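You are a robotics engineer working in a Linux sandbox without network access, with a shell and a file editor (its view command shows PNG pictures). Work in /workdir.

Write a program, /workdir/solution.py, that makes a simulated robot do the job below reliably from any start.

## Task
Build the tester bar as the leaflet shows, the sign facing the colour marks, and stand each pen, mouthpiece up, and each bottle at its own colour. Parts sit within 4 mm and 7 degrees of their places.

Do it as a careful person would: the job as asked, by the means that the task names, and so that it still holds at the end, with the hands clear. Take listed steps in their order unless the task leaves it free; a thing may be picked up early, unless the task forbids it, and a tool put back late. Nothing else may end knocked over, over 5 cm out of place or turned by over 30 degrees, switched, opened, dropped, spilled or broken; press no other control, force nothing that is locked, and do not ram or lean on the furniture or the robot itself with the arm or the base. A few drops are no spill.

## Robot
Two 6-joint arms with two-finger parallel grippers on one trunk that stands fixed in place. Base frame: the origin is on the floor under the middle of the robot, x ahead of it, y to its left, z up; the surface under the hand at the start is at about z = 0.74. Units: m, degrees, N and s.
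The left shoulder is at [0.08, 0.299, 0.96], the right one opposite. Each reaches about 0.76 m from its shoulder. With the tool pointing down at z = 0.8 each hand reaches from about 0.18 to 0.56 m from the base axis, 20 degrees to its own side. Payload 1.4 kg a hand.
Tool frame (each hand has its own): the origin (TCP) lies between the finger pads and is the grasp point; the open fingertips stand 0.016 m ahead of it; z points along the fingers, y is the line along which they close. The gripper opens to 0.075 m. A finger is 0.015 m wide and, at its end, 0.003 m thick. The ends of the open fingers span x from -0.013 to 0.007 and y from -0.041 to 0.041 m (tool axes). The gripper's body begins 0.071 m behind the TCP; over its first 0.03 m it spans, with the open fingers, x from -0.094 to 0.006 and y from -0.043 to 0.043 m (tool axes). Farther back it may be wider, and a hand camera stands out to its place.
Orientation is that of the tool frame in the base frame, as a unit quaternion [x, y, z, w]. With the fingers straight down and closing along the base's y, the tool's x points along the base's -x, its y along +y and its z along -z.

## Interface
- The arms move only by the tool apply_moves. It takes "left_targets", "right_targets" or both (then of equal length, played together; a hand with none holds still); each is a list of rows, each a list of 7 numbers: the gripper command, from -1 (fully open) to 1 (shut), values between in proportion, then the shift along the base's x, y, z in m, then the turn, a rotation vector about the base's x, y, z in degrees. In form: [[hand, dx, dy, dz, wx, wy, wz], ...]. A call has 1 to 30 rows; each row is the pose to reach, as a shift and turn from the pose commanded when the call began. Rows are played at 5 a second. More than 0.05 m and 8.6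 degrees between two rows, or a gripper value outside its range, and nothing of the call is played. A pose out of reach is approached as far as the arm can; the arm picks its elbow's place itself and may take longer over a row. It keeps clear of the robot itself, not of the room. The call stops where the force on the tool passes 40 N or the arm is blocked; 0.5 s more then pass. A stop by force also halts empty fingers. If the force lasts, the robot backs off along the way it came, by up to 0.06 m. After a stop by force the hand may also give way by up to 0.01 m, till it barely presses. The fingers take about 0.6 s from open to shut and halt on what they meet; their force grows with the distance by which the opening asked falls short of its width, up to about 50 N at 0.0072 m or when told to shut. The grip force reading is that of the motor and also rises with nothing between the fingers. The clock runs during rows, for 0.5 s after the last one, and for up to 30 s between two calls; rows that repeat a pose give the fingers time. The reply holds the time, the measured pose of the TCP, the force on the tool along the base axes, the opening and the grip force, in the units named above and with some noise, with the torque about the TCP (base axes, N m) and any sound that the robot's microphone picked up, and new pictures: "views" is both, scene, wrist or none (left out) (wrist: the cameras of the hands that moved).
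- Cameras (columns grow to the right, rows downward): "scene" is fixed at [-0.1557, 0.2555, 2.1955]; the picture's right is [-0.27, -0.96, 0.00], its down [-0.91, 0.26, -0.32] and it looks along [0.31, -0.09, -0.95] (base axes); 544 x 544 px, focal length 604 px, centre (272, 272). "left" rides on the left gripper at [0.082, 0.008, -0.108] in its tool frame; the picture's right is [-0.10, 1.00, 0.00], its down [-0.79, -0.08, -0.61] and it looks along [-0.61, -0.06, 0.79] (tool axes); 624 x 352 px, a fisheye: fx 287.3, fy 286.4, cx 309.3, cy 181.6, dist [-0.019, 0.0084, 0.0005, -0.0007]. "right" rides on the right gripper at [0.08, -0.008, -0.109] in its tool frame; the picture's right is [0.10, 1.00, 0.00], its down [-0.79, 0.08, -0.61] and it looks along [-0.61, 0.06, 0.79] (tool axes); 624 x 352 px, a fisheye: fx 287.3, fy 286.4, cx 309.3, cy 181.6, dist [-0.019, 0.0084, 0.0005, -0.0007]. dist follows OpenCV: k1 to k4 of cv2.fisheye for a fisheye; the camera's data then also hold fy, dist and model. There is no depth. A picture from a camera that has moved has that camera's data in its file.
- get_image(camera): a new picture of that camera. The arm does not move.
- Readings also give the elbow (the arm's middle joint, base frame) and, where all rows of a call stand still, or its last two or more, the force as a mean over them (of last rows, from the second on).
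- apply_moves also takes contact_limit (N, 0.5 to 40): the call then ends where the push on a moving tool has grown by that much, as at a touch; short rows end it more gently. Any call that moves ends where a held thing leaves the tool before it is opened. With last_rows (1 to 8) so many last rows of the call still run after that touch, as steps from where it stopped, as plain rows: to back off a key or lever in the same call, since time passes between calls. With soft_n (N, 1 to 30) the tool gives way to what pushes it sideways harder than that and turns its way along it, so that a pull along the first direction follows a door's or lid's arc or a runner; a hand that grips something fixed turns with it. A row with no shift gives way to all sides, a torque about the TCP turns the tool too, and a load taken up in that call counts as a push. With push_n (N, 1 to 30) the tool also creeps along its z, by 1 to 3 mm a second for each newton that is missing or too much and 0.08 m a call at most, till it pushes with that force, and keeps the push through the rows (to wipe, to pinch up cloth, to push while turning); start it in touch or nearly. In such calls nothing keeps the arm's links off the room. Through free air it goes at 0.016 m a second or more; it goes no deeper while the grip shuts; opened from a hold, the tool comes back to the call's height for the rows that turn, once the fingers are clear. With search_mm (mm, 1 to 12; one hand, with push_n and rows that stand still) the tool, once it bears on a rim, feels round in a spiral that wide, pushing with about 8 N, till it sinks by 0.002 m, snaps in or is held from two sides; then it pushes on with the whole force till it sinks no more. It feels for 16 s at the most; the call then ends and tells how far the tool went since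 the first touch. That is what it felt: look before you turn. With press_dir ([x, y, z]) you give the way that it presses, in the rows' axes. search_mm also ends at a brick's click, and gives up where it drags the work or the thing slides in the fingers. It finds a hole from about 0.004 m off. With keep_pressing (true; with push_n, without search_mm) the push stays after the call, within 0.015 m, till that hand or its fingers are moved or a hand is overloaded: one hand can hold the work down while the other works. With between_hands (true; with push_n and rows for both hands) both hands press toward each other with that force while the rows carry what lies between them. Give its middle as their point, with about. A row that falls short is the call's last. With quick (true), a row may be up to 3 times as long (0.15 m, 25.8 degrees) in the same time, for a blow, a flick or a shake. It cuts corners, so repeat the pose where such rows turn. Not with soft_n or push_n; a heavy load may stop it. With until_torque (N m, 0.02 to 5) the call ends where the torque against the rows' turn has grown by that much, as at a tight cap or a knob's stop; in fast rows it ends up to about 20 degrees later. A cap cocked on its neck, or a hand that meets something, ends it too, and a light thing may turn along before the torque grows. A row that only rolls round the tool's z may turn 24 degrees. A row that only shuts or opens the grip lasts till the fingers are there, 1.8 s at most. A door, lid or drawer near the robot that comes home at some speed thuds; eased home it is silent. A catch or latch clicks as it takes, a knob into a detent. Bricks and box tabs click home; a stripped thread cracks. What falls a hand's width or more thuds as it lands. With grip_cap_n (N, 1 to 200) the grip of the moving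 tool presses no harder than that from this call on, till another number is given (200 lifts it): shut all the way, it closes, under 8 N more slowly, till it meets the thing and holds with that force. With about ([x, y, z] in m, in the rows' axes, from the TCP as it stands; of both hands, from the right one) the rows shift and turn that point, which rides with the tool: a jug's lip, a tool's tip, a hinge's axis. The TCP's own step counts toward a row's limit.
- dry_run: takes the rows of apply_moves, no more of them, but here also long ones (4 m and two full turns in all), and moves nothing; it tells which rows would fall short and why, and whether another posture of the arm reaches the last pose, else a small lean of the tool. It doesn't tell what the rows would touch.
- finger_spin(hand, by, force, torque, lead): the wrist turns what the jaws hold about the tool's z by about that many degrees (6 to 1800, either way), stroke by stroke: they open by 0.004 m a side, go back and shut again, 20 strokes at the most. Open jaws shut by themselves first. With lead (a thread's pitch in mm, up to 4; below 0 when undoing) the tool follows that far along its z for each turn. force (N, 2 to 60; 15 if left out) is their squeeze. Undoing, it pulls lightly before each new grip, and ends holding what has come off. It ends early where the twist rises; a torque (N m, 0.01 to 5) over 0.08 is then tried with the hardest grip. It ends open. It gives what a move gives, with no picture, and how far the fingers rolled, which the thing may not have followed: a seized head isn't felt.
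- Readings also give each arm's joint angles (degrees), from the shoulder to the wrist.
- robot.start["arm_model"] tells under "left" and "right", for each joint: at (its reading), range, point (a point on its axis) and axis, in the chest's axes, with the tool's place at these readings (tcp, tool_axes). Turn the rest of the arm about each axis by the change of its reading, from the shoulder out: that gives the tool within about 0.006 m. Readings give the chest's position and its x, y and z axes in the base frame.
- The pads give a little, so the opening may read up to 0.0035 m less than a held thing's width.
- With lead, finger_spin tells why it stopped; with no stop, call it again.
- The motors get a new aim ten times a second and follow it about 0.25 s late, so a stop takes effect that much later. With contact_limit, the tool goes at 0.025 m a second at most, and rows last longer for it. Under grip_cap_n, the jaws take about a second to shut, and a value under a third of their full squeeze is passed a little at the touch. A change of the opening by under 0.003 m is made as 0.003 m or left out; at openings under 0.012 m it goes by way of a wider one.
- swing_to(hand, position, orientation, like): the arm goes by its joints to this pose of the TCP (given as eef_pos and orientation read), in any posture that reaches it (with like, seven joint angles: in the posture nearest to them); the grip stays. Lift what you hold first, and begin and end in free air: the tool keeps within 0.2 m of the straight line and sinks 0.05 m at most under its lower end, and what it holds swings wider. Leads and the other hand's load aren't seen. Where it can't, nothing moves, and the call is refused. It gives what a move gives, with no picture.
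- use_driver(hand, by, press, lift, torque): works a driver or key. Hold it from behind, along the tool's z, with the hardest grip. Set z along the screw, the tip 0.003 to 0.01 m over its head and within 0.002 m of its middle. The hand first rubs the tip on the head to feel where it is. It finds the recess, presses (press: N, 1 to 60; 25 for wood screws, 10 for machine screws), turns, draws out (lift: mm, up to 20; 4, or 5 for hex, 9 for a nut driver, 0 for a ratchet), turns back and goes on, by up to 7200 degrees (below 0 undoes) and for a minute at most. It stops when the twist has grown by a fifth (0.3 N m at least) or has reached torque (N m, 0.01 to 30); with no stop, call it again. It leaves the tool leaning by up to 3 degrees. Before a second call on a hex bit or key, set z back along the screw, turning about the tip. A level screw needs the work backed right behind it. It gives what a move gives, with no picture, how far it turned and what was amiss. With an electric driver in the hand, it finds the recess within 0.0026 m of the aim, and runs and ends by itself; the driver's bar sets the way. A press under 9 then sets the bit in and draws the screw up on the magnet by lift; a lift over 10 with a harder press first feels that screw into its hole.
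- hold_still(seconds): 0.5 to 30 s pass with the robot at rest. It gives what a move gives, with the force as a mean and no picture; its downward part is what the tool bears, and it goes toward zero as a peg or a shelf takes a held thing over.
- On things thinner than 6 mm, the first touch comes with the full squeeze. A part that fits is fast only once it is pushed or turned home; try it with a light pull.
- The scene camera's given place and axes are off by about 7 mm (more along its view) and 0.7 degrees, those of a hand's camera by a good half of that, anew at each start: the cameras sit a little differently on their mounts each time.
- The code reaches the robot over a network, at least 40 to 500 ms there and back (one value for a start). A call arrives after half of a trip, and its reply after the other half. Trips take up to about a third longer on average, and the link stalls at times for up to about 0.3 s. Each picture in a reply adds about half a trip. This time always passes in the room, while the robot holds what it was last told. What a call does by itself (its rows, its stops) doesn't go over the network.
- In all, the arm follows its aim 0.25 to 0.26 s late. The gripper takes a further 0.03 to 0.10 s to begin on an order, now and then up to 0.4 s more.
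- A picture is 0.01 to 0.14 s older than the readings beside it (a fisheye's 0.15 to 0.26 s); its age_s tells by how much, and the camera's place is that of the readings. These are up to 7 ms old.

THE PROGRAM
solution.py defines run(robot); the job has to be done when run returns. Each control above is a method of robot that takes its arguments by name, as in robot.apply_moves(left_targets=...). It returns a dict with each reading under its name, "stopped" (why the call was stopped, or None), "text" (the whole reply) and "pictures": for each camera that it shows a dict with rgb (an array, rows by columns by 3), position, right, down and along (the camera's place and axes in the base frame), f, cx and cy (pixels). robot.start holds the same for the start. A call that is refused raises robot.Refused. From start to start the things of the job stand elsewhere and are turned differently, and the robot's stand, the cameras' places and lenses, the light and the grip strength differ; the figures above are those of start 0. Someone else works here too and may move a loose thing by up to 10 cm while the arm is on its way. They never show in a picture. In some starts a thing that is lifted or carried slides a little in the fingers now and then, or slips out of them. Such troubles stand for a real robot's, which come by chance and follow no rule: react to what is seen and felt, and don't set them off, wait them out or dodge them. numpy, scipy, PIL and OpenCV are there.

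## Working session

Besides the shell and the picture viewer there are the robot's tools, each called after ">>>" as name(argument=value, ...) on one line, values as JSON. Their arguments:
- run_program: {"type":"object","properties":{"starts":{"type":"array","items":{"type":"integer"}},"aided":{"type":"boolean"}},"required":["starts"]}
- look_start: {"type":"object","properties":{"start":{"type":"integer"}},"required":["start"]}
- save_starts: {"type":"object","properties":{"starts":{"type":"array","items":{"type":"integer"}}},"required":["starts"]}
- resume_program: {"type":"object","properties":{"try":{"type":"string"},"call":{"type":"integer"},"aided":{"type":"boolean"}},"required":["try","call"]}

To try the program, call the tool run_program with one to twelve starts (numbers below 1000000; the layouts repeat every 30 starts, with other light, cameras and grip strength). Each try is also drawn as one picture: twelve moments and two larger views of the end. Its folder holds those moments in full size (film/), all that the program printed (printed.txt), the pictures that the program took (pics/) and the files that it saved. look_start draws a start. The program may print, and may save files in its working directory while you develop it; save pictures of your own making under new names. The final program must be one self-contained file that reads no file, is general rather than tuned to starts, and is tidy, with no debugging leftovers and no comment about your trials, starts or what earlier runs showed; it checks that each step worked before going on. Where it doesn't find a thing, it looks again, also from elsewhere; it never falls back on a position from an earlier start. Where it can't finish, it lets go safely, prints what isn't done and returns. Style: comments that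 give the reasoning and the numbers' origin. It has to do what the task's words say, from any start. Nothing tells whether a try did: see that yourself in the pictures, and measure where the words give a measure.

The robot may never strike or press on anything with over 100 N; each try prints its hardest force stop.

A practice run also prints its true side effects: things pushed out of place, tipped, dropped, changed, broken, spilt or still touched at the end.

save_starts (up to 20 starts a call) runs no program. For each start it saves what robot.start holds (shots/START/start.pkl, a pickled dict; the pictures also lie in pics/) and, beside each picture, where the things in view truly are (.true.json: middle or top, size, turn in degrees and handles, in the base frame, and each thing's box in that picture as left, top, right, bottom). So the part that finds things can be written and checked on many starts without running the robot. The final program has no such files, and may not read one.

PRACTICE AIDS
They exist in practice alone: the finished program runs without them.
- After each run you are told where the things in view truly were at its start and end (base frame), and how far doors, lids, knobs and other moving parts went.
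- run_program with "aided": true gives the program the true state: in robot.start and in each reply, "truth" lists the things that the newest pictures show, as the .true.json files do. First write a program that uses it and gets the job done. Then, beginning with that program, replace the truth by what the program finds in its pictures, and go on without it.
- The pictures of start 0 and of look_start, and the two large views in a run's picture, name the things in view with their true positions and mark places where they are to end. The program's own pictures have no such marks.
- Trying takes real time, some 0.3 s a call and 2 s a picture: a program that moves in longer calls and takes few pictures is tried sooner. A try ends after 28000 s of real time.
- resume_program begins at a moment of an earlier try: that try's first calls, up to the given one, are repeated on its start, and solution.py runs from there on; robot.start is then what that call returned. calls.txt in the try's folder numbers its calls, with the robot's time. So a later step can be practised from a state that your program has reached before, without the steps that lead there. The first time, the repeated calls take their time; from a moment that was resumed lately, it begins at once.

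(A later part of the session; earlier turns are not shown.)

```bash
cd /workdir; cat src/30_vision.py
```

```text
# ---------------------------------------------------------------- pictures

def sample(image, pixels):
    """Bilinear look-up of any number of pixel positions."""
    points = pixels.reshape(-1, 2).astype(np.float32)
    grid = np.vstack([points, np.zeros((1024 - len(points) % 1024, 2), np.float32)]).reshape(-1, 1024, 2)
    values = cv2.remap(image, grid, None, cv2.INTER_LINEAR).reshape(-1, *image.shape[2:])
    return values[:len(points)].reshape(*pixels.shape[:-1], *image.shape[2:])


def tones(rgb):
    """Log brightness and two log colour ratios: gain and cast only add a constant to each.

    Shade changes brightness far more than hue, so the ratios count for more."""
    mix = np.array([[0.3, 0.3, 0.3], [1.4, -1.4, 0.0], [0.5, 0.5, -1.0]], np.float32)
    return np.log(np.asarray(rgb, np.float32) + 15) @ mix.T


class Picture:
    """One picture, with its lens and the node of the camera that took it."""

    def __init__(self, data, camera):
        self.camera, self.rgb = camera, np.asarray(data["rgb"])
        self.focal = np.array([data["f"], data.get("fy", data["f"])])
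        self.middle, self.dist = np.array([data["cx"], data["cy"]]), data.get("dist")
        self.smooth = cv2.GaussianBlur(self.rgb.astype(np.float32), (0, 0), 0.7)  # takes the grain off
        self.usable = np.zeros(self.rgb.shape[:2], np.float32)
        self.usable[3:-3, 3:-3] = 1
        if self.dist is not None:  # the fisheye's image circle ends some 305 px from its middle
            rows, columns = np.indices(self.usable.shape)
            self.usable[np.hypot(columns - self.middle[0], rows - self.middle[1]) > 1.03 * self.focal[0]] = 0

    def stretch(self, angle):
        return 1 + angle ** 2 * np.polyval(self.dist[::-1], angle ** 2)

    def project(self, points):
        """Pixels of points that are given in the camera's frame."""
        if self.dist is None:
            return points[..., :2] / np.maximum(points[..., 2:], MM) * self.focal + self.middle
        across = np.hypot(points[..., 0], points[..., 1]) + 1e-12
        angle = np.arctan2(across, points[..., 2])
        return points[..., :2] * (angle * self.stretch(angle) / across)[..., None] * self.focal + self.middle

    def pixels(self, points):
        return self.project(apply(inverse(self.camera.world), points))

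    def rays(self, pixels):
        """Directions of the pixels' rays in the base frame."""
        xy = (pixels - self.middle) / self.focal
        rays = unit(np.c_[xy, np.ones(len(xy))])
        if self.dist is not None:
            angle = radius = np.linalg.norm(xy, axis=1)
            for _ in range(4):
                angle = radius / self.stretch(angle)
            rays = np.c_[unit(xy) * np.sin(angle)[:, None], np.cos(angle)]
        return rays @ self.camera.world[:3, :3].T


def camera_pose(data):
    u, _, v = np.linalg.svd(np.array([data["right"], data["down"], data["along"]]).T)
    return pose(u @ v, data["position"])


# ---------------------------------------------------------------- what the program believes

def frame_twists(T):
    """Shifts along and turns about a frame's axes, as columns of velocity at the origin and spin."""
    x, y, z = T[:3, 3]
    twists = np.zeros((6, 6))
    twists[:3, :3] = twists[3:, 3:] = T[:3, :3]
    twists[:3, 3:] = np.array([[0, -z, y], [z, 0, -x], [-y, x, 0]]) @ T[:3, :3]
    return twists


class Node:
    """A frame that hangs on a parent frame, with or without a shape."""

    def __init__(self, name, parent=None, local=np.eye(4), solids=()):
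        self.name, self.parent, self.local, self.solids = name, parent, local, list(solids)
        self.slots = None  # where its six unknowns sit in the filter, if it has any
        self.colour, self.lost = None, False
        if solids:
            self.corners = np.vstack([s.corners for s in solids])
            self.centre = (self.corners.min(0) + self.corners.max(0)) / 2
            self.radius = np.linalg.norm(self.corners - self.centre, axis=1).max()
            self.samples = np.vstack([s.samples for s in solids])
            self.hull = Solid(self.corners / MM, None, edges=False)

    @property
    def world(self):
        return self.local if self.parent is None else self.parent.world @ self.local

    def skin(self):
        return skin([self.hull], 9)

    def lineage(self):
        return [self] + (self.parent.lineage() if self.parent else [])

    def twists(self):
        """How each unknown moves the frame."""
        return frame_twists(self.world)

    def get(self):
        return self.local

    def put(self, saved, step):
        self.local = saved if step is None else saved @ nudge(step)

    def paint(self, name, role=0):
        self.colour = name
        for solid in self.solids:
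            if solid.role == role:
                solid.colour = COLOURS[name]


class Joints(Node):
    """The tool's frame: the joints' readings plus an unknown lasting offset and an unknown play."""

    def __init__(self, side):
        self.side, self.readings, self.errors = side, np.zeros(6), np.zeros(12)
        super().__init__(side + " tool")

    @property
    def offsets(self):
        return (self.errors[:6] + self.errors[6:]) / DEG

    @property
    def angles(self):
        return self.readings + self.offsets

    def read(self, readings):
        self.readings = readings
        self.local = forward(self.side, self.angles)

    def twists(self):
        return np.tile(joint_twists(self.side, self.angles), 2)

    def get(self):
        return self.errors

    def put(self, saved, step):
        self.errors = saved if step is None else saved + step
        self.read(self.readings)


def spread(mm, degrees):
    return np.r_[np.broadcast_to(mm, 3) * MM, np.broadcast_to(degrees, 3) * DEG]


def cast(bodies, origin, rays):
    """For each ray the distance, the body's index (or -1) and the shaded colour of its first hit."""
    depth, owner = np.full(len(rays), np.inf), np.full(len(rays), -1)
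    colour = np.tile(np.array(TABLE, float), (len(rays), 1))

    def through(directions, centre, radius):
        return directions @ centre >= np.sqrt(max(centre @ centre - radius ** 2, 0)) - 1e9 * (centre @ centre < radius ** 2)

    for index, body in enumerate(bodies):
        T = body.world
        near = np.flatnonzero(through(rays, apply(T, body.centre) - origin, body.radius))
        start, directions = apply(inverse(T), origin), rays[near] @ T[:3, :3]
        for solid in body.solids if len(near) else ():
            inside = through(directions, solid.centre - start, solid.radius)
            slope = directions[inside] @ solid.normals.T + 1e-12
            crossing = (solid.offsets - solid.normals @ start) / slope
            entries = np.where(slope < 0, crossing, -np.inf)
            entry, which = entries.max(1), near[inside]
            hit = (entry > 0) & (entry < np.where(slope > 0, crossing, np.inf).min(1)) & (entry < depth[which])
            upward = solid.normals[entries[hit].argmax(1)] @ T[2, :3]
            depth[which[hit]], owner[which[hit]] = entry[hit], index
            colour[which[hit]] = np.outer(0.8 + 0.2 * upward, solid.colour)  # the light comes from above
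            if solid.glossy:  # Schlick's rule for the share that a smooth face mirrors
                mirrored = (1 + slope[hit, entries[hit].argmax(1), None]) ** 5
                colour[which[hit]] += mirrored * (TABLE - colour[which[hit]])
    return depth, owner, colour


class Edges:
    """The points of the bodies' edges that a picture should show, and the contrast to expect there."""

    def __init__(self, picture, bodies, wanted):
        eye, parts = picture.camera.world[:3, 3], []
        for index, body in enumerate(bodies):
            if body not in wanted or not len(body.samples):
                continue
            T = body.world
            point, step, one, other = body.samples.transpose(1, 0, 2)
            toward = unit(apply(inverse(T), eye) - point)
            facing = np.sort([np.sum(one * toward, 1), np.sum(other * toward, 1)], 0)
            # Outlines and sharp creases count, but not the far edge of a face so aslant that it mirrors the room.
            keep = np.where(np.sum(one * other, 1) < 0.5, facing[1] > 0.2, (facing[0] <= 0) & (facing[1] > 0))
            pixel = picture.pixels(apply(T, point))
            along = picture.pixels(apply(T, point + step)) - pixel
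            # Thin them out evenly to one in 4 px, as nearer ones would tell the same.
            keep &= np.arange(len(point)) * 0.618034 % 1 < np.linalg.norm(along, axis=1) / 4
            keep &= sample(picture.usable, pixel) > 0.99
            parts.append(np.c_[np.full(keep.sum(), index), point[keep], apply(T, point[keep]), pixel[keep], unit(along[keep])])
        data = np.vstack([np.zeros((0, 11))] + parts)
        pixel, along = data[:, 7:9], data[:, 9:11]
        across = along[:, ::-1] * [-1, 1]
        # Rays on the edge and to both sides of it tell whether it is hidden and what borders it.
        rays = picture.rays(np.vstack([pixel + k * across for k in (0, -1.3, 1.3, -4, 4)]))
        depth, owner, colour = (a.reshape(5, len(data), *a.shape[1:]) for a in cast(bodies, eye, rays))
        distance = np.linalg.norm(data[:, 4:7] - eye, axis=1)
        contrast = colour[2] - colour[1]
        keep = (depth[0] > distance - 0.7 * MM) & (np.linalg.norm(contrast, axis=1) > 22)
        keep &= ~((owner[1:] != data[:, 0]) & (depth[1:] < distance - 12 * MM)).any(0)  # too near a nearer outline
        self.bodies, self.owner, self.points = bodies, data[keep, 0].astype(int), data[keep, 1:4]
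        self.along, self.across, self.contrast = along[keep], across[keep], unit(contrast[keep])

    def world(self):
        poses = np.array([body.world for body in self.bodies])[self.owner]
        return np.einsum("nij,nj->ni", poses[:, :3, :3], self.points) + poses[:, :3, 3]

    def measure(self, picture, reach):
        """Where the picture shows each point's edge, up to reach px across it, and whether it does."""
        pixel = picture.pixels(self.world())
        steps = np.arange(-reach - 1, reach + 1.01, 0.5)
        line = pixel[:, None] + steps[:, None] * self.across[:, None]
        profile = sum(sample(picture.smooth, line + k * self.along[:, None]) for k in (-1, 0, 1)) / 3
        slope = profile[:, 2:] - profile[:, :-2]
        strength = np.linalg.norm(slope, axis=2)
        fitting = np.einsum("nsc,nc->ns", slope, self.contrast) > 0.1 * strength
        # Grain makes slopes of up to about 3 levels a pixel; beyond 20, more is no surer.
        middle = strength[:, 1:-1]
        peaks = (middle >= strength[:, 2:]) & (middle > strength[:, :-2]) & (middle > 3.5) & fitting[:, 1:-1]
        merit = peaks * np.minimum(middle, 20) * np.exp(-(steps[2:-2] / reach) ** 2)
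        best, rows = merit.argmax(1), np.arange(len(pixel))
        before, at, after = (strength[rows, best + k] for k in range(3))
        offset = steps[best + 2] + 0.25 * (before - after) / np.minimum(before - 2 * at + after, -1e-6)
        return pixel + offset[:, None] * self.across, merit.max(1) > 0


class Template:
    """How some bodies and a rim round them should look in a picture: points with their tones."""

    def __init__(self, picture, family, others=(), rays=350):
        eye = picture.camera.world[:3, 3]
        corners = np.vstack([apply(body.world, body.corners) for body in family])
        pixels = picture.pixels(corners)
        low, high = np.clip([pixels.min(0), pixels.max(0)], -60, np.add(picture.usable.shape[::-1], 60))
        area = min(ConvexHull(pixels, qhull_options="QJ").volume, np.prod(high - low))
        self.step = step = max(0.8, np.sqrt(area / rays))
        grid = np.stack(np.meshgrid(*[np.arange(a - 4 * step, b + 4 * step, step) for a, b in zip(low, high)]), -1)
        directions = picture.rays(grid.reshape(-1, 2))
        depth, owner, colour = cast([*family, *others], eye, directions)
        own = (owner >= 0) & (owner < len(family))
        keep = cv2.dilate(own.reshape(grid.shape[:2]).astype(np.uint8), np.ones((7, 7))).ravel() > 0
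        depth = np.where(own, depth, np.median(depth[own]) if own.any() else 1)
        self.picture, self.points = picture, (eye + directions * depth[:, None])[keep]
        self.tones = cv2.GaussianBlur(tones(colour).reshape(*grid.shape[:2], 3), (0, 0), 0.6).reshape(-1, 3)[keep]

    def scores(self, image, usable, shifts, spins=None):
        """For each small move of the bodies, the share of their contrast that the picture bears out."""
        if not len(self.points):
            return np.zeros(len(shifts))
        view = inverse(self.picture.camera.world)
        points = apply(view, self.points).astype(np.float32)
        if spins is not None:
            middle = points.mean(0)
            turns = Rotation.from_rotvec(spins @ view[:3, :3].T).as_matrix().astype(np.float32)
            points = (points - middle) @ turns.transpose(0, 2, 1) + middle
        where = self.picture.project(points + (shifts @ view[:3, :3].T).astype(np.float32)[:, None])
        seen, weight = sample(image, where), sample(usable, where)
        total = weight.sum(1) + 1e-6
        weighted = seen * weight[..., None]
        seen_mean, own_mean = weighted.sum(1) / total[:, None], weight @ self.tones / total[:, None]
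        both = weighted.reshape(len(seen), -1) @ self.tones.ravel() / total - np.sum(seen_mean * own_mean, 1)
        seen_power = np.einsum("mnc,mnc->m", weighted, seen) / total - np.sum(seen_mean ** 2, 1)
        own_power = weight @ np.sum(self.tones ** 2, 1) / total - np.sum(own_mean ** 2, 1)
        in_view = np.minimum(1, weight.mean(1) / 0.5)  # half of the thing is enough to know it by
        return 2 * both / (seen_power + own_power + 1e-3) * in_view


def uncovered(picture, bodies):
    """Mask of the usable pixels that none of these bodies covers."""
    height, width = picture.usable.shape
    pixels = np.stack(np.meshgrid(np.arange(1.5, width, 4), np.arange(1.5, height, 4)), -1)
    _, owner, _ = cast(bodies, picture.camera.world[:3, 3], picture.rays(pixels.reshape(-1, 2)))
    free = (owner < 0).astype(np.float32).reshape(pixels.shape[:2])
    return picture.usable * cv2.resize(free, (width, height), interpolation=cv2.INTER_NEAREST)


def tint(picture, bodies, body, role):
    """How many pixels show a body's coloured patches, and their median tones."""
    patches = [solid for solid in body.solids if solid.role == role]
    corners = picture.pixels(apply(body.world, np.vstack([solid.corners for solid in patches])))
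    pixels = np.stack(np.meshgrid(*np.linspace(corners.min(0), corners.max(0), 24).T), -1).reshape(-1, 2)
    colour = patches[0].colour
    for solid in patches:
        solid.colour = (0, 0, 0)  # black marks the patch's pixels in the rendering
    shown = ~cast(bodies, picture.camera.world[:3, 3], picture.rays(pixels))[2].any(1)
    for solid in patches:
        solid.colour = colour
    shown &= sample(picture.usable, pixels) > 0.99
    area = shown.mean() * np.ptp(corners, axis=0).prod()
    return area, np.median(tones(sample(picture.smooth, pixels[shown])), 0) if shown.any() else None


def name_colours(tints):
    """The colours' names for five tints; as each occurs once, their common cast can be taken off."""
    known = tones(list(COLOURS.values()))
    cost = np.linalg.norm((tints - np.mean(tints, 0))[:, None] - (known - known.mean(0)), axis=2)
    return [list(COLOURS)[k] for k in linear_sum_assignment(cost ** 2)[1]]


SHOWN = 0.55  # a thing in its place shows 0.7 or more of its edges; by chance some 0.3 are met


class Belief:
    """All frames with one joint covariance: an iterated Kalman filter fed by edges in pictures.

    The same picture thus places the things and calibrates the arm and the camera's mount."""

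    def __init__(self):
        self.nodes, self.covariance = [], np.zeros((0, 0))
        self.random = np.random.default_rng(0)

    def add(self, node, sigma=None):
        self.nodes.append(node)
        if sigma is not None:
            node.slots = len(self.covariance) + np.arange(len(sigma))
            self.covariance = np.pad(self.covariance, (0, len(sigma)))
            self.forget(node.slots, sigma)
        return node

    def forget(self, slots, sigma):
        self.covariance[slots, :] = self.covariance[:, slots] = 0
        self.covariance[slots, slots] = np.square(sigma)

    def loosen(self, node, sigma, frame=None):
        """Allow for an unseen move of a node, along its own axes or those of another frame."""
        moves = np.linalg.solve(node.twists(), frame_twists(node.world if frame is None else frame)) * sigma
        self.covariance[np.ix_(node.slots, node.slots)] += moves @ moves.T

    def hang(self, node, parent, world, sigma):
        """Put a node at a new place, on a new parent."""
        node.parent, node.local = parent, inverse(parent.world) @ world
        self.forget(node.slots, sigma)

    def fade(self, slots, keep, sigma):
        """Let some unknowns become independent of their past, in part."""
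        self.covariance[slots, :] *= keep[:, None]
        self.covariance[:, slots] *= keep
        self.covariance[slots, slots] += (1 - keep ** 2) * sigma ** 2

    def twists(self, node, other):
        """How the unknowns move one node as seen from another."""
        H = np.zeros((6, len(self.covariance)))
        for sign, frames in ((1, node.lineage()), (-1, other.lineage())):
            for frame in frames:
                if frame.slots is not None:
                    H[:, frame.slots] += sign * frame.twists()
        return H

    def bodies(self):
        """The things whose places are known, and the hands."""
        return [node for node in self.nodes if node.solids and not any(n.lost for n in node.lineage())]

    def family(self, root):
        """A thing and all that hangs on it."""
        return [root] + [node for node in self.nodes if node.solids and root in node.lineage()[1:] and not node.lost]

    def save(self):
        return {node: node.get() for node in self.nodes if node.slots is not None}

    def restore(self, saved, step=None):
        for node, value in saved.items():
            node.put(value, None if step is None else step[node.slots])

    def jacobian(self, picture, edges):
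        """The edge points' pixels, and how the unknowns move them across their edges."""
        points = edges.world()
        pixel = picture.pixels(points)
        gradient = np.stack([np.sum((picture.pixels(points + 1e-5 * e) - pixel) * edges.across, 1) / 1e-5
                             for e in np.eye(3)], 1)
        wrench = np.c_[gradient, np.cross(points, gradient)]
        J = np.zeros((len(points), len(self.covariance)))
        for index in np.unique(edges.owner):
            own = edges.owner == index
            J[own] = wrench[own] @ self.twists(edges.bodies[index], picture.camera)
        return pixel, J

    def fit(self, picture, wanted, step=None):
        """Try fitting bodies to a picture's edges, beginning with a step of the unknowns.

        Returns the share of edges that the picture shows (of each body, and of all under None),
        and the step and covariance that accept would take."""
        bodies, saved = self.bodies(), self.save()
        step, covariance = np.zeros(len(self.covariance)) if step is None else step, self.covariance
        self.restore(saved, step)
        shares = dict.fromkeys([None, *wanted], 0.0)
        for reaches in ((5, 3), (2,), (1.5,)):
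            edges = Edges(picture, bodies, wanted)
            if len(edges.owner) < 12:
                break
            for reach in reaches:
                targets, found = edges.measure(picture, reach)
                for _ in range(2):
                    # Neighbouring points share their errors, so each counts as if it were 1 px unsure,
                    # and misses of more than a third of the reach count for little.
                    pixel, J = self.jacobian(picture, edges)
                    miss = np.sum((targets - pixel) * edges.across, 1)
                    weight = found / (1 + (3 * miss / reach) ** 2)
                    information = J.T @ (J * weight[:, None])
                    covariance = np.linalg.solve(np.eye(len(step)) + self.covariance @ information, self.covariance)
                    step = covariance @ (J.T @ (weight * (miss + J @ step)))
                    self.restore(saved, step)
            close = found & (np.abs(np.sum((targets - picture.pixels(edges.world())) * edges.across, 1)) < 1)
            shares[None] = close.mean()
            for body in wanted:
                own = edges.owner == bodies.index(body)
                shares[body] = close[own].mean() if own.sum() >= 12 else np.nan
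            wanted = [body for body in wanted if shares[body] >= SHOWN - 0.15]
            if not wanted:
                break
        self.restore(saved)
        return shares, step, (covariance + covariance.T) / 2

    def accept(self, step, covariance):
        self.restore(self.save(), step)
        self.covariance = covariance

    def align(self, picture, root, hands):
        """The step of the unknowns, within their uncertainty, that best lines a thing up with a picture.

        Edges are only found within 5 px; this cross-entropy search over tones closes larger gaps."""
        family = self.family(root)
        others = [body for body in self.bodies() if body not in family + hands]
        template = Template(picture, family, others, 600)
        if not len(template.points):
            return None
        usable = uncovered(picture, [body for body in hands if body not in family])
        middle = template.points.mean(0)
        H = frame_twists(shift(*-middle)) @ self.twists(root, picture.camera)
        variance, axes = np.linalg.eigh(H @ self.covariance @ H.T)
        sigma = np.sqrt(np.maximum(variance, 1e-12))
        mean, scatter, image = np.zeros(6), 2 * np.eye(6), tones(picture.smooth)
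        per_metre = picture.focal[0] / np.linalg.norm(middle - picture.camera.world[:3, 3])
        for count in (800, 300, 200, 200, 150, 150, 150):
            draws = self.random.multivariate_normal(mean, scatter, count)
            moves = (draws * sigma) @ axes.T
            blur = np.clip(0.2 * per_metre * moves[:, :3].std(0).max(), 0.5 * template.step, 2 * template.step)
            scores = template.scores(cv2.GaussianBlur(image, (0, 0), blur), usable, moves[:, :3], moves[:, 3:])
            best = draws[np.argsort(0.002 * np.sum(draws ** 2, 1) - scores)[:20]]
            mean, scatter = best[:10].mean(0), 0.9 * np.cov(best.T) + 0.15 * scatter
        return self.covariance @ H.T @ axes @ (mean / sigma)

    def search(self, picture, root, middle, reach, yaws, count=1):
        """The places within reach of middle where the picture looks most like a thing on the table.

        Returns (score, pose) pairs, best first."""
        kept, family = root.local, self.family(root)
        start = flat(*root.world[:2, 3], 0, root.world[2, 3])
        size = np.ptp(np.vstack([apply(inverse(root.world) @ body.world, body.corners) for body in family]), axis=0)
        distance = np.linalg.norm(np.r_[middle, TABLE_Z] - picture.camera.world[:3, 3])
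        pixel = distance / picture.focal[0]
        grid = np.clip(np.sort(size)[1] / 7, 1.3 * pixel, 12 * MM)
        rays = 330 if root.name == "leaflet" else 120  # its print has the more detail
        others = [body for body in self.bodies() if body not in family]
        usable = uncovered(picture, others)
        # A template holds as long as the line of sight changes by no more than some 7 degrees.
        counts = np.ceil(np.array(reach) / (0.12 * distance)).astype(int)
        half = reach / counts
        tiles = itertools.product(*[m + h * np.arange(1 - n, n, 2) for m, h, n in zip(middle, half, counts)])

        def scan(image, centre, yaw, half, grid, rays):
            world = shift(*centre - start[:2, 3]) @ start @ turn("z", yaw)
            root.local = inverse(root.parent.world) @ world
            moves = np.array([(x, y, 0) for x in np.arange(-half[0], half[0] + grid / 2, grid)
                              for y in np.arange(-half[1], half[1] + grid / 2, grid)])
            scores = Template(picture, family, rays=rays).scores(image, usable, moves)
            feet = apply(world, root.centre) * (1, 1, 0) + (0, 0, TABLE_Z + 6 * MM) + moves
            for body in others:  # two things cannot stand on one spot
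                if body.parent is root.parent:
                    scores[body.hull.distance(apply(inverse(body.world), feet)) < 6 * MM] = 0
            return scores.max(), shift(*moves[scores.argmax()]) @ world, yaw

        fine = tones(picture.smooth)
        coarse = cv2.GaussianBlur(fine, (0, 0), 0.4 * grid / pixel)
        found = [scan(coarse, np.array(tile), yaw, half, grid, rays) for tile in tiles for yaw in yaws]
        turns = np.linspace(-0.5, 0.5, 5) * (yaws[1] - yaws[0]) if len(yaws) > 1 else [0]
        results = [max((scan(fine, world[:2, 3], yaw + k, (grid, grid), grid / 4, 3.3 * rays) for k in turns),
                       key=lambda result: result[0])[:2]
                   for _, world, yaw in sorted(found, key=lambda result: -result[0])[:count + 4]]
        root.local = kept
        return sorted(results, key=lambda result: -result[0])[:count]
```

```bash
cd /workdir; cat src/35_bench.py src/40_arm.py src/45_rig.py
```

```text
# ---------------------------------------------------------------- the things on the table

MATCH = 0.45  # a thing's template scores 0.55 or more on the thing, and below 0.4 on the rest of the room


def on_table(mm, degrees):
    """Uncertainty of a thing that stands on the table."""
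    return spread((mm, mm, 0.1), (0.03, 0.03, degrees))


class Bench(Belief):
    """The job's things. Those that stand on the table are roots; the parts hang on their stands."""

    def __init__(self):
        super().__init__()
        # The scene camera's error (7 mm, and 0.7 degrees over 1.4 m) shifts all that it sees alike.
        # So the camera and the things hang on one frame, and a closer look at one corrects them all.
        self.table = self.add(Node("table", None, shift(0.4, 0.1, TABLE_Z)), spread((20, 20, 0.5), (0, 0, 1)))
        self.roots = []
        self.leaflet = self.root("leaflet", leaflet_shape())
        self.base = self.root("base", base_shape(), BASE_HEIGHT)
        # The stands' holes are 12 mm deep or more and leave the parts a play of some 2 degrees.
        stand = self.root("panel block", block_shape(120, 76, 18))
        self.panels = [self.part("side panel", stand, (x, 0, 6), panel_shape(), spread((0.5, 0.5, 0.1), (0.2, 1.2, 0.3)))
                       for x in (-30, 30)]
        stand = self.root("shelf rest", rest_shape())
        self.shelf = self.part("shelf", stand, (0, 0, 14), shelf_shape(), on_table(1.5, 1))
        stand = self.root("sign block", block_shape(120, 50, 18))
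        self.sign = self.part("sign", stand, (0, 0, 6), sign_shape(), spread((1, 0.5, 0.1), (2, 0.1, 0.3)))
        stand = self.root("pen block", block_shape(220, 48, 27))
        self.pens = [self.part("pen", stand, (45 * k, 0, 6), pen_shape(), spread((0.5, 0.5, 0.1), (1, 1, 0)))
                     for k in range(-2, 3)]
        # Brown comes last, as the search for it would also take the red bottle if that were still unclaimed.
        self.bottles = [self.root("bottle", bottle_shape(colour)) for colour in reversed(COLOURS.values())]
        for bottle, name in zip(self.bottles, reversed(COLOURS)):
            bottle.colour = name

    def root(self, name, solids, height=0.0):
        node = self.add(Node(name, self.table, turn("z", -90) @ shift(z=height * MM), solids), on_table(0, 0))
        node.lost = True
        self.roots.append(node)
        return node

    def part(self, name, stand, place, solids, sigma):
        return self.add(Node(name, stand, shift(*np.array(place) * MM), solids), sigma)

    def stand(self, root, world, mm, degrees):
        self.hang(root, self.table, world, on_table(mm, 0 if root.name == "bottle" else degrees))
        root.lost = False

    def standing(self):
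        return [root for root in self.roots if root.parent is self.table and not root.lost]

    def sweep(self, picture, middle, reach, turned):
        """Search a picture for the lost things, the large ones first, as they hide false matches.

        The stands are sought facing the robot, or turned by up to so many degrees. Returns the things placed."""
        lost = [root for root in self.roots if root.lost]
        for root in lost:
            most = {"base": 180, "bottle": 0}.get(root.name, turned)
            score, world = self.search(picture, root, middle, reach, np.arange(-most, most + 1, 12) - 90)[0]
            DEBUG(root.colour or root.name, round(float(score), 2), end='; ')
            if score > MATCH or root is self.leaflet:  # this only counts as an obstacle, so its best match will do
                self.stand(root, world, 5, 2.5)
        return [root for root in lost if not root.lost and root is not self.leaflet]

    def measure_table(self, picture):
        """Take the table's extent as the hull of the things on it and of the even colour round them."""
        feet = np.vstack([apply(root.world, root.corners) for root in self.standing()])
        grid = np.stack(np.meshgrid(np.arange(0.1, 0.62, 0.01), np.arange(-0.6, 0.8, 0.01), [TABLE_Z]), -1)[:, :, 0]
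        self.edges = ConvexHull(feet[:, :2]).equations
        among, seen = self.over_table(grid[..., :2]) > 0, tones(sample(picture.smooth, picture.pixels(grid)))
        alike = (np.abs(seen - np.median(seen[among], 0)) < (0.4, 0.07, 0.07)).all(-1)
        _, patches = cv2.connectedComponents(cv2.morphologyEx(alike.astype(np.uint8), cv2.MORPH_OPEN, np.ones((3, 3))))
        top = np.isin(patches, patches[among]) & (patches > 0)
        self.edges = ConvexHull(np.vstack([feet, grid[top]])[:, :2]).equations

    def over_table(self, points):
        """How far points lie inside the table's edge."""
        return -(points @ self.edges[:, :2].T + self.edges[:, 2]).max(-1)


# ---------------------------------------------------------------- one arm

# Both were measured: the first by pressing on the table, the second in steps of 0.1 degrees.
STIFFNESS = np.array([80, 80, 80, 10, 10, 10]) * DEG  # N m per degree
FRICTION = np.array([0.15, 0.72, 0.5, 0.35, 0.25, 0.27])  # degrees by which a moving joint trails its aim
OFFSET, PLAY = 1.5 * DEG, 0.15 * DEG  # of each joint against its reading: lasting, and from posture to posture
FULL_OPENING = 0.075

# Spheres round the links: the joint's index, the middle in its frame, the radius.
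LINKS = ([(1, (0, 0, z), 0.05) for z in (0.09, 0.18, 0.264)]
         + [(2, (x, 0, 0.06), 0.045) for x in (0.0, 0.06, 0.12, 0.18, 0.245)]
         + [(3, (x, 0, z), 0.038) for x, z in ((0, -0.04), (0.07, -0.074))]
         + [(6, (x, 0, z), 0.018) for x, z in ((0.01, -0.115), (0.035, -0.115), (0.06, -0.115), (0.082, -0.113))])
PALM_SKIN, FINGER_SKIN = skin(palm_shape(), 14), skin(finger_shape(1), 7)


class Arm:
    """Moves one arm to true poses, in spite of the offsets, sag and friction of its joints."""

    def __init__(self, rig, side):
        self.rig, self.side, bench, start = rig, side, rig.bench, rig.robot.start
        self.joints = bench.add(Joints(side), np.repeat([OFFSET, PLAY], 6))
        self.palm = bench.add(Node("palm", self.joints, solids=palm_shape()))
        self.fingers = {sign: bench.add(Node("finger", self.palm, solids=finger_shape(sign))) for sign in (-1, 1)}
        self.held = self.plan = self.origin = None
        self.read(start)
        mount = inverse(self.tool) @ camera_pose(start["pictures"][side])
        self.camera = bench.add(Node("camera", self.joints, mount), spread(4, 0.5))
        self.aim, self.grip = self.joints.readings, FULL_OPENING
        self.sag = np.zeros(6)

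    @property
    def tool(self):
        return self.joints.world

    @property
    def load(self):
        """Points on the held part, in the tool's frame."""
        return self.held and apply(self.held.local, self.held.skin)

    def read(self, reply):
        # The angles come rounded to 0.1 degrees; the tool's position tells some of the lost digits.
        q = np.delete(reply[self.side + "_joint angles"], 2)
        position = forward(self.side, q)[:3, 3]
        J = tool_jacobian(self.side, q, position)[:3] * DEG
        q += J.T @ np.linalg.solve(J @ J.T + (0.1 * MM / 0.03) ** 2 * np.eye(3), reply[self.side + "_eef_pos"] - position)
        keep = np.exp(-np.abs(q - self.joints.readings) / 6)  # the play is another after some degrees
        self.rig.bench.fade(self.joints.slots[6:], keep, PLAY)
        self.joints.errors = self.joints.errors * np.r_[np.ones(6), keep]
        self.joints.read(q)
        self.width = reply[self.side + "_grip_width"]
        for sign, finger in self.fingers.items():
            finger.local = shift(y=sign * self.width / 2)

    def solve(self, T):
        return solve_joints(self.side, T)

    def spheres(self, q, opening, load=None):
        """Middles and radii that cover the arm in a posture, with the points of a load."""
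        frames = link_frames(self.side, q)
        finger = FINGER_SKIN + [0, opening / 2, 0]
        points = np.vstack([PALM_SKIN, finger, finger * [1, -1, 1]] + ([] if load is None else [load]))
        return (np.vstack([[apply(frames[k], middle) for k, middle, _ in LINKS], apply(frames[6], points)]),
                np.r_[[radius for _, _, radius in LINKS], np.zeros(len(points))])

    def send(self, aims, pace=1.0, rest=1, **options):
        """Play a line of joint aims."""
        poses = []
        for a, b in zip([self.aim, *aims], aims):
            # At full pace a row is half as long as the longest allowed.
            distance, angle = apart(forward(self.side, a), forward(self.side, b))
            rows = int(max(distance / 0.025, angle / 5, np.abs(b - a).max() / 5) / pace) + 1
            poses += [a + (b - a) * (k + 1) / rows for k in range(rows)]
        poses += [poses[-1]] * rest
        for chunk in np.array_split(poses, (len(poses) + 29) // 30):
            origin = forward(self.side, self.aim)
            rows = [[1 - 2 * self.grip / FULL_OPENING, *(T[:3, 3] - origin[:3, 3]), *rotation_vector(T @ inverse(origin)) / DEG]
                    for T in (forward(self.side, q) for q in chunk)]
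            reply = self.rig.call("apply_moves", **{self.side + "_targets": np.array(rows).tolist()}, **options)
            self.aim = chunk[-1]
            if reply["stopped"]:
                # Rows count from the last command, which is now unknown; a swing to the present pose renews it.
                self.aim = self.joints.readings
                self.rig.call("swing_to", hand=self.side, position=list(reply[self.side + "_eef_pos"]),
                              orientation=list(reply[self.side + "_orientation"]), like=list(reply[self.side + "_joint angles"]))
                raise Trouble(f"the {self.side} arm stopped: {reply['stopped']}")

    def follow(self, postures, pace=1.0):
        """Go through true postures in free air. Each joint's aim leads by its sag and its friction."""
        aims, aim, at = [], self.aim, self.joints.readings
        for posture in postures:
            wanted = posture - self.joints.offsets
            moves = np.abs(wanted - at) > 0.05
            aim = np.where(moves, wanted + self.sag + np.sign(wanted - at) * FRICTION, aim)
            at = np.where(moves, wanted, at)
            aims.append(aim)
        self.send(aims, pace)
        self.sag += 0.35 * np.clip(at - self.joints.readings, -0.8, 0.8)  # a part only, as joints stick and slip

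    def line(self, T, pace=0.4):
        """Take the tool straight to a pose."""
        distance, angle = apart(self.tool, T)
        steps = int(max(distance / 0.012, angle / 4)) + 1
        postures = self.solve(np.array([blend(self.tool, T, (k + 1) / steps) for k in range(steps)]))
        if joint_room(postures[-1]) < -4:
            raise Trouble("a pose is out of reach")
        self.follow(postures, pace)

    def creep(self, points, goals):
        """Bring points of the tool a short way to their goals by the stiff joints, which make the smaller jumps."""
        q, here = self.joints.angles, apply(self.tool, points)
        weights = np.array([1, 1, 1, 0, 0, 1 if np.ptp(points, axis=0).max() > 0.03 else 0])
        J = np.vstack([tool_jacobian(self.side, q, point)[:3] for point in here]) * DEG * weights
        self.follow([q + np.linalg.solve(J.T @ J + (0.2 * MM) ** 2 * np.eye(6), J.T @ (goals - here).ravel())], 0.25)

    def settle(self, T, points=np.zeros((1, 3)), tolerance=1.5 * MM):
        """Go to a pose and bring points of the tool as near to their places as the sticking joints allow."""
        for _ in range(6):
            distance, angle = apart(self.tool, T)
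            if distance > 8 * MM or angle > 1:
                self.line(T)
            elif np.linalg.norm((apply(T, points) - apply(self.tool, points)) * (1, 1, 0.6), axis=1).max() > tolerance:
                self.creep(points, apply(T, points))
            else:
                break

    def press(self, steps, point, pace=0.25):
        """Go through pairs of a tool pose and a force that a point of the tool is to exert there.

        The wrist is eight times softer than the arm, so each joint's aim leads by its own share."""
        aims, last = [], self.joints.angles
        for T, force in steps:
            q = self.solve(T)
            lead = tool_jacobian(self.side, q, apply(T, point))[:3].T @ force / STIFFNESS
            aims.append(q - self.joints.offsets + self.sag + lead + FRICTION * np.tanh((q - last + lead / 2) / 0.2))
            last = q
        self.send(aims, pace)

    def relax(self):
        """Stop pressing on whatever the hand touches."""
        self.send([self.joints.readings + self.sag])

        self.grip = opening
        self.send([self.aim], rest=0)


# ---------------------------------------------------------------- the robot as a whole

BODY = [box((-400, 160), span(0, 470), (600, 895), DARK), box((-400, 60), span(0, 90), (600, 1800), DARK)]  # plate, mast
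ROOMY = 25 * MM  # clearance on the way: twice what the arm strays from its line
SURE = 0.72  # with so many of its edges shown, a thing is not sought elsewhere
GAZE = 23  # the camera sees best just past the fingertips, on a line that leans so far from the tool's z


class Rig:
    """Both arms, their cameras and what they have seen."""

    def __init__(self, robot):
        self.robot, self.bench = robot, Bench()
        self.arms = [Arm(self, side) for side in SIDES]
        self.hands = [body for arm in self.arms for body in self.bench.family(arm.palm)]
        table = self.bench.table
        self.overhead = Node("camera", table, inverse(table.world) @ camera_pose(robot.start["pictures"]["scene"]))

    def call(self, name, **arguments):
        try:
            reply = getattr(self.robot, name)(**arguments)
        except self.robot.Refused as refusal:
            raise Trouble(f"the robot refused a move: {refusal}") from refusal
        for arm in self.arms:
            arm.read(reply)
        return reply

    def other(self, arm):
        return self.arms[1 - self.arms.index(arm)]

    # ------------------------------------------------------------ room to move

    def obstacles(self, ignore=()):
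        """The things on the table, each as its middle, its radius, its inverse pose and its hull."""
        return [(apply(body.world, body.centre), body.radius, inverse(body.world), body.hull)
                for body in self.bench.bodies() if self.bench.table in body.lineage() and body not in ignore]

    def clearance(self, arm, q, opening, obstacles, load=None, floor=TABLE_Z):
        """Distance, up to 60 mm, of an arm in a posture from the obstacles, the robot's body and the table."""
        points, radii = arm.spheres(q, opening, load)
        least = min([0.06, (points[:, 2] - radii).min() - floor]
                    + [(solid.distance(points[1:]) - radii[1:]).min() - 8 * MM for solid in BODY])
        for centre, radius, view, hull in obstacles:
            near = np.sum((points - centre) ** 2, 1) < (radius + least + radii) ** 2
            if near.any():
                least = min(least, (hull.distance(apply(view, points[near])) - radii[near]).min())
        return least

    def gap(self, arm, q, other_q):
        """Distance between one arm in a posture and the other arm in its own."""
        (a, ra), (b, rb) = (one.spheres(posture, one.grip, one.load) for one, posture in ((arm, q), (self.other(arm), other_q)))
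        some_a, some_b = ((r > 0) | (np.arange(len(r)) % 8 == 0) for r in (ra, rb))
        return (cdist(a[some_a], b[some_b]) - ra[some_a, None] - rb[some_b]).min() - 12 * MM

    def route(self, arm, goal):
        """The first of ever higher ways to a posture that is roomy, else the roomiest: (clearance, postures)."""
        def raised(q, height, radius):
            T = forward(arm.side, q)
            out = np.r_[T[:2, 3] - shoulder(arm.side)[:2], 0]
            T[:3, 3] += [0, 0, max(height - T[2, 3], 0)] - out * max(1 - radius / np.linalg.norm(out), 0)
            return np.clip(arm.solve(T), JOINT_MIN + 4, JOINT_MAX - 4)

        def room(q):
            return min(self.clearance(arm, q, arm.grip, obstacles, arm.load), self.gap(arm, q, other))

        start, obstacles, other = arm.joints.angles, self.obstacles(), self.other(arm).joints.angles
        ends, ways = [(forward(arm.side, q)[:3, 3], room(q)) for q in (start, goal)], []
        for lift in (None, (0.88, 0.6), (0.93, 0.55), (0.98, 0.5), (0.98, 0.4), (1.03, 0.42), (1.08, 0.35), (1.05, 0.27)):
            way = [start, goal] if lift is None else [start, raised(start, *lift), raised(goal, *lift), goal]
            spare = 1.0
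            for a, b in zip(way, way[1:]):
                for q in np.linspace(a, b, int(np.abs((b - a) * [1, 1, 1, 0.6, 0.6, 0.3]).sum() / 3.5) + 2)[1:]:
                    # Near its ends a way cannot have much more room than the ends have.
                    here = forward(arm.side, q)[:3, 3]
                    need = min([ROOMY] + [0.8 * end - 2 * MM + 0.15 * np.linalg.norm(here - at) for at, end in ends])
                    spare = min(spare, room(q) - need)
            ways.append((spare, way[1:]))
            if spare >= 0:
                break
        return max(ways, key=lambda way: way[0])

    def travel(self, arm, goal):
        """Go to a posture on a clear way; the other arm makes room if it has to."""
        spare, way = self.route(arm, goal)
        other = self.other(arm)
        if (spare < 0 or self.gap(arm, goal, other.joints.angles) < ROOMY) and not other.held:
            self.park(other)
            spare, way = self.route(arm, goal)
        if spare < -0.5 * ROOMY:
            raise Trouble(f"the {arm.side} arm finds no clear way")
        arm.follow(way)

    def park(self, arm, outward=15):
        """Draw an arm in, above all things, and turn it outward."""
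        yaw = SIDES[arm.side] * outward
        goal = arm.solve(hand(apply(flat(*shoulder(arm.side)[:2], yaw), (0.24, 0, 1.02)), yaw, 10))
        if np.abs(goal - arm.joints.angles).max() > 5:
            arm.follow(self.route(arm, goal)[1])

    def viewpoints(self, arm, target, distance, toward, busy=()):
        """Postures from which the hand's camera sees a point, best first.

        Best is at that distance and along one of those headings. The other arm may be in any busy posture."""
        own, options = heading(arm.side, target), []
        for yaw, down, far in itertools.product(own + np.arange(-90, 91, 15), (25, 38, 50, 65), (1, 1.2, 1.5, 2)):
            T = hand((0, 0, 0), yaw, 90 - down - GAZE)
            eye = apply(flat(*target[:2], yaw, target[2]) @ turn("y", down), (-far * distance, 0, 0))
            T[:3, 3] = eye - apply(T, arm.camera.local[:3, 3])
            q = arm.solve(T)
            aside = np.abs(wrap(yaw - np.array(toward))).min()
            options.append((strain(q) + 2.5 * (far - 1) + (aside / 35) ** 2 + ((down - 48) / 25) ** 2, q, eye))
        obstacles = self.obstacles()
        screens = [body for body in self.bench.bodies() if arm.joints not in body.lineage()]
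        for cost, q, eye in sorted(options, key=lambda option: option[0]):
            if (cost < np.inf and self.clearance(arm, q, arm.grip, obstacles, arm.load) > 1.5 * ROOMY
                    and all(self.gap(arm, q, posture) > 1.5 * ROOMY for posture in busy)
                    and cast(screens, eye, unit(target - eye)[None])[0][0] > np.linalg.norm(target - eye) - 0.05):
                yield q

    # ------------------------------------------------------------ seeing

    def picture(self, arm=None):
        """A new picture of a hand's camera or, with no arm, of the scene camera."""
        name = arm.side if arm else "scene"
        return Picture(self.robot.get_image(camera=name)["pictures"][name], arm.camera if arm else self.overhead)

    def locate(self, picture, root, slack=None, frame=None):
        """Fit a thing, with all that hangs on it, to a picture. Returns the share of its edges that it shows.

        It is tried where it is believed to be and, unless that fits well, moved within some slack."""
        bench = self.bench
        family = bench.family(root)
        best = bench.fit(picture, family)
        if best[0][None] < 0.9:
            tight = bench.covariance.copy()
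            if slack is not None:
                bench.loosen(root, slack, frame)
            step = bench.align(picture, root, self.hands)
            moved = best if step is None else bench.fit(picture, family, step)
            best = moved if moved[0][None] > best[0][None] + 0.04 else best
            bench.covariance = tight
        if best[0][None] >= SHOWN:
            bench.accept(*best[1:])
        self.shares = best[0]
        return best[0][None]

    def in_view(self, picture, root):
        """Whether a picture should show enough of a thing's edges to place it by."""
        return len(Edges(picture, self.bench.bodies(), self.bench.family(root)).owner) >= 30

    def find(self, picture, root):
        """Place a thing that stands on the table, even if someone has moved it. Returns whether that worked."""
        bench, round_ = self.bench, root.name == "bottle"
        bench.loosen(root, on_table(0.5, 0 if round_ else 0.2))
        for part in bench.family(root)[1:]:  # parts rattle in their holes
            bench.loosen(part, spread((0.2, 0.2, 0.05), (0.2, 0.2, 0.05)))
        share = self.locate(picture, root, on_table(8, 0 if round_ else 4))
        if share >= SURE:
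            return True
        saved, covariance = bench.save(), bench.covariance.copy()
        yaws = yaw_of(root.world) + (np.zeros(1) if round_ else np.arange(-48, 49, 12))
        for score, world in bench.search(picture, root, root.world[:2, 3], (0.115, 0.115), yaws, 2):
            bench.stand(root, world, 5, 2.5)
            if score > MATCH and self.locate(picture, root) > max(share + 0.08, SHOWN):
                return True
            bench.restore(saved)
            bench.covariance = covariance.copy()
        return share >= SHOWN

    def look_at(self, root, arm, picture=None, aside=0):
        """Place a thing with a hand's camera: from where it is and, failing that, from elsewhere."""
        if picture and self.find(picture, root):
            return picture
        family = self.bench.family(root)
        target = np.mean([apply(body.world, body.centre) for body in family], 0)
        for turn_ in (0, 40, -40):
            for q in itertools.islice(self.viewpoints(arm, target, 0.27, heading(arm.side, target) + aside + turn_), 1):
                self.travel(arm, q)
                picture = self.picture(arm)
                if self.find(picture, root):
                    return picture
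        root.lost = True
        raise Trouble(f"the {root.name} is not where it was")
```

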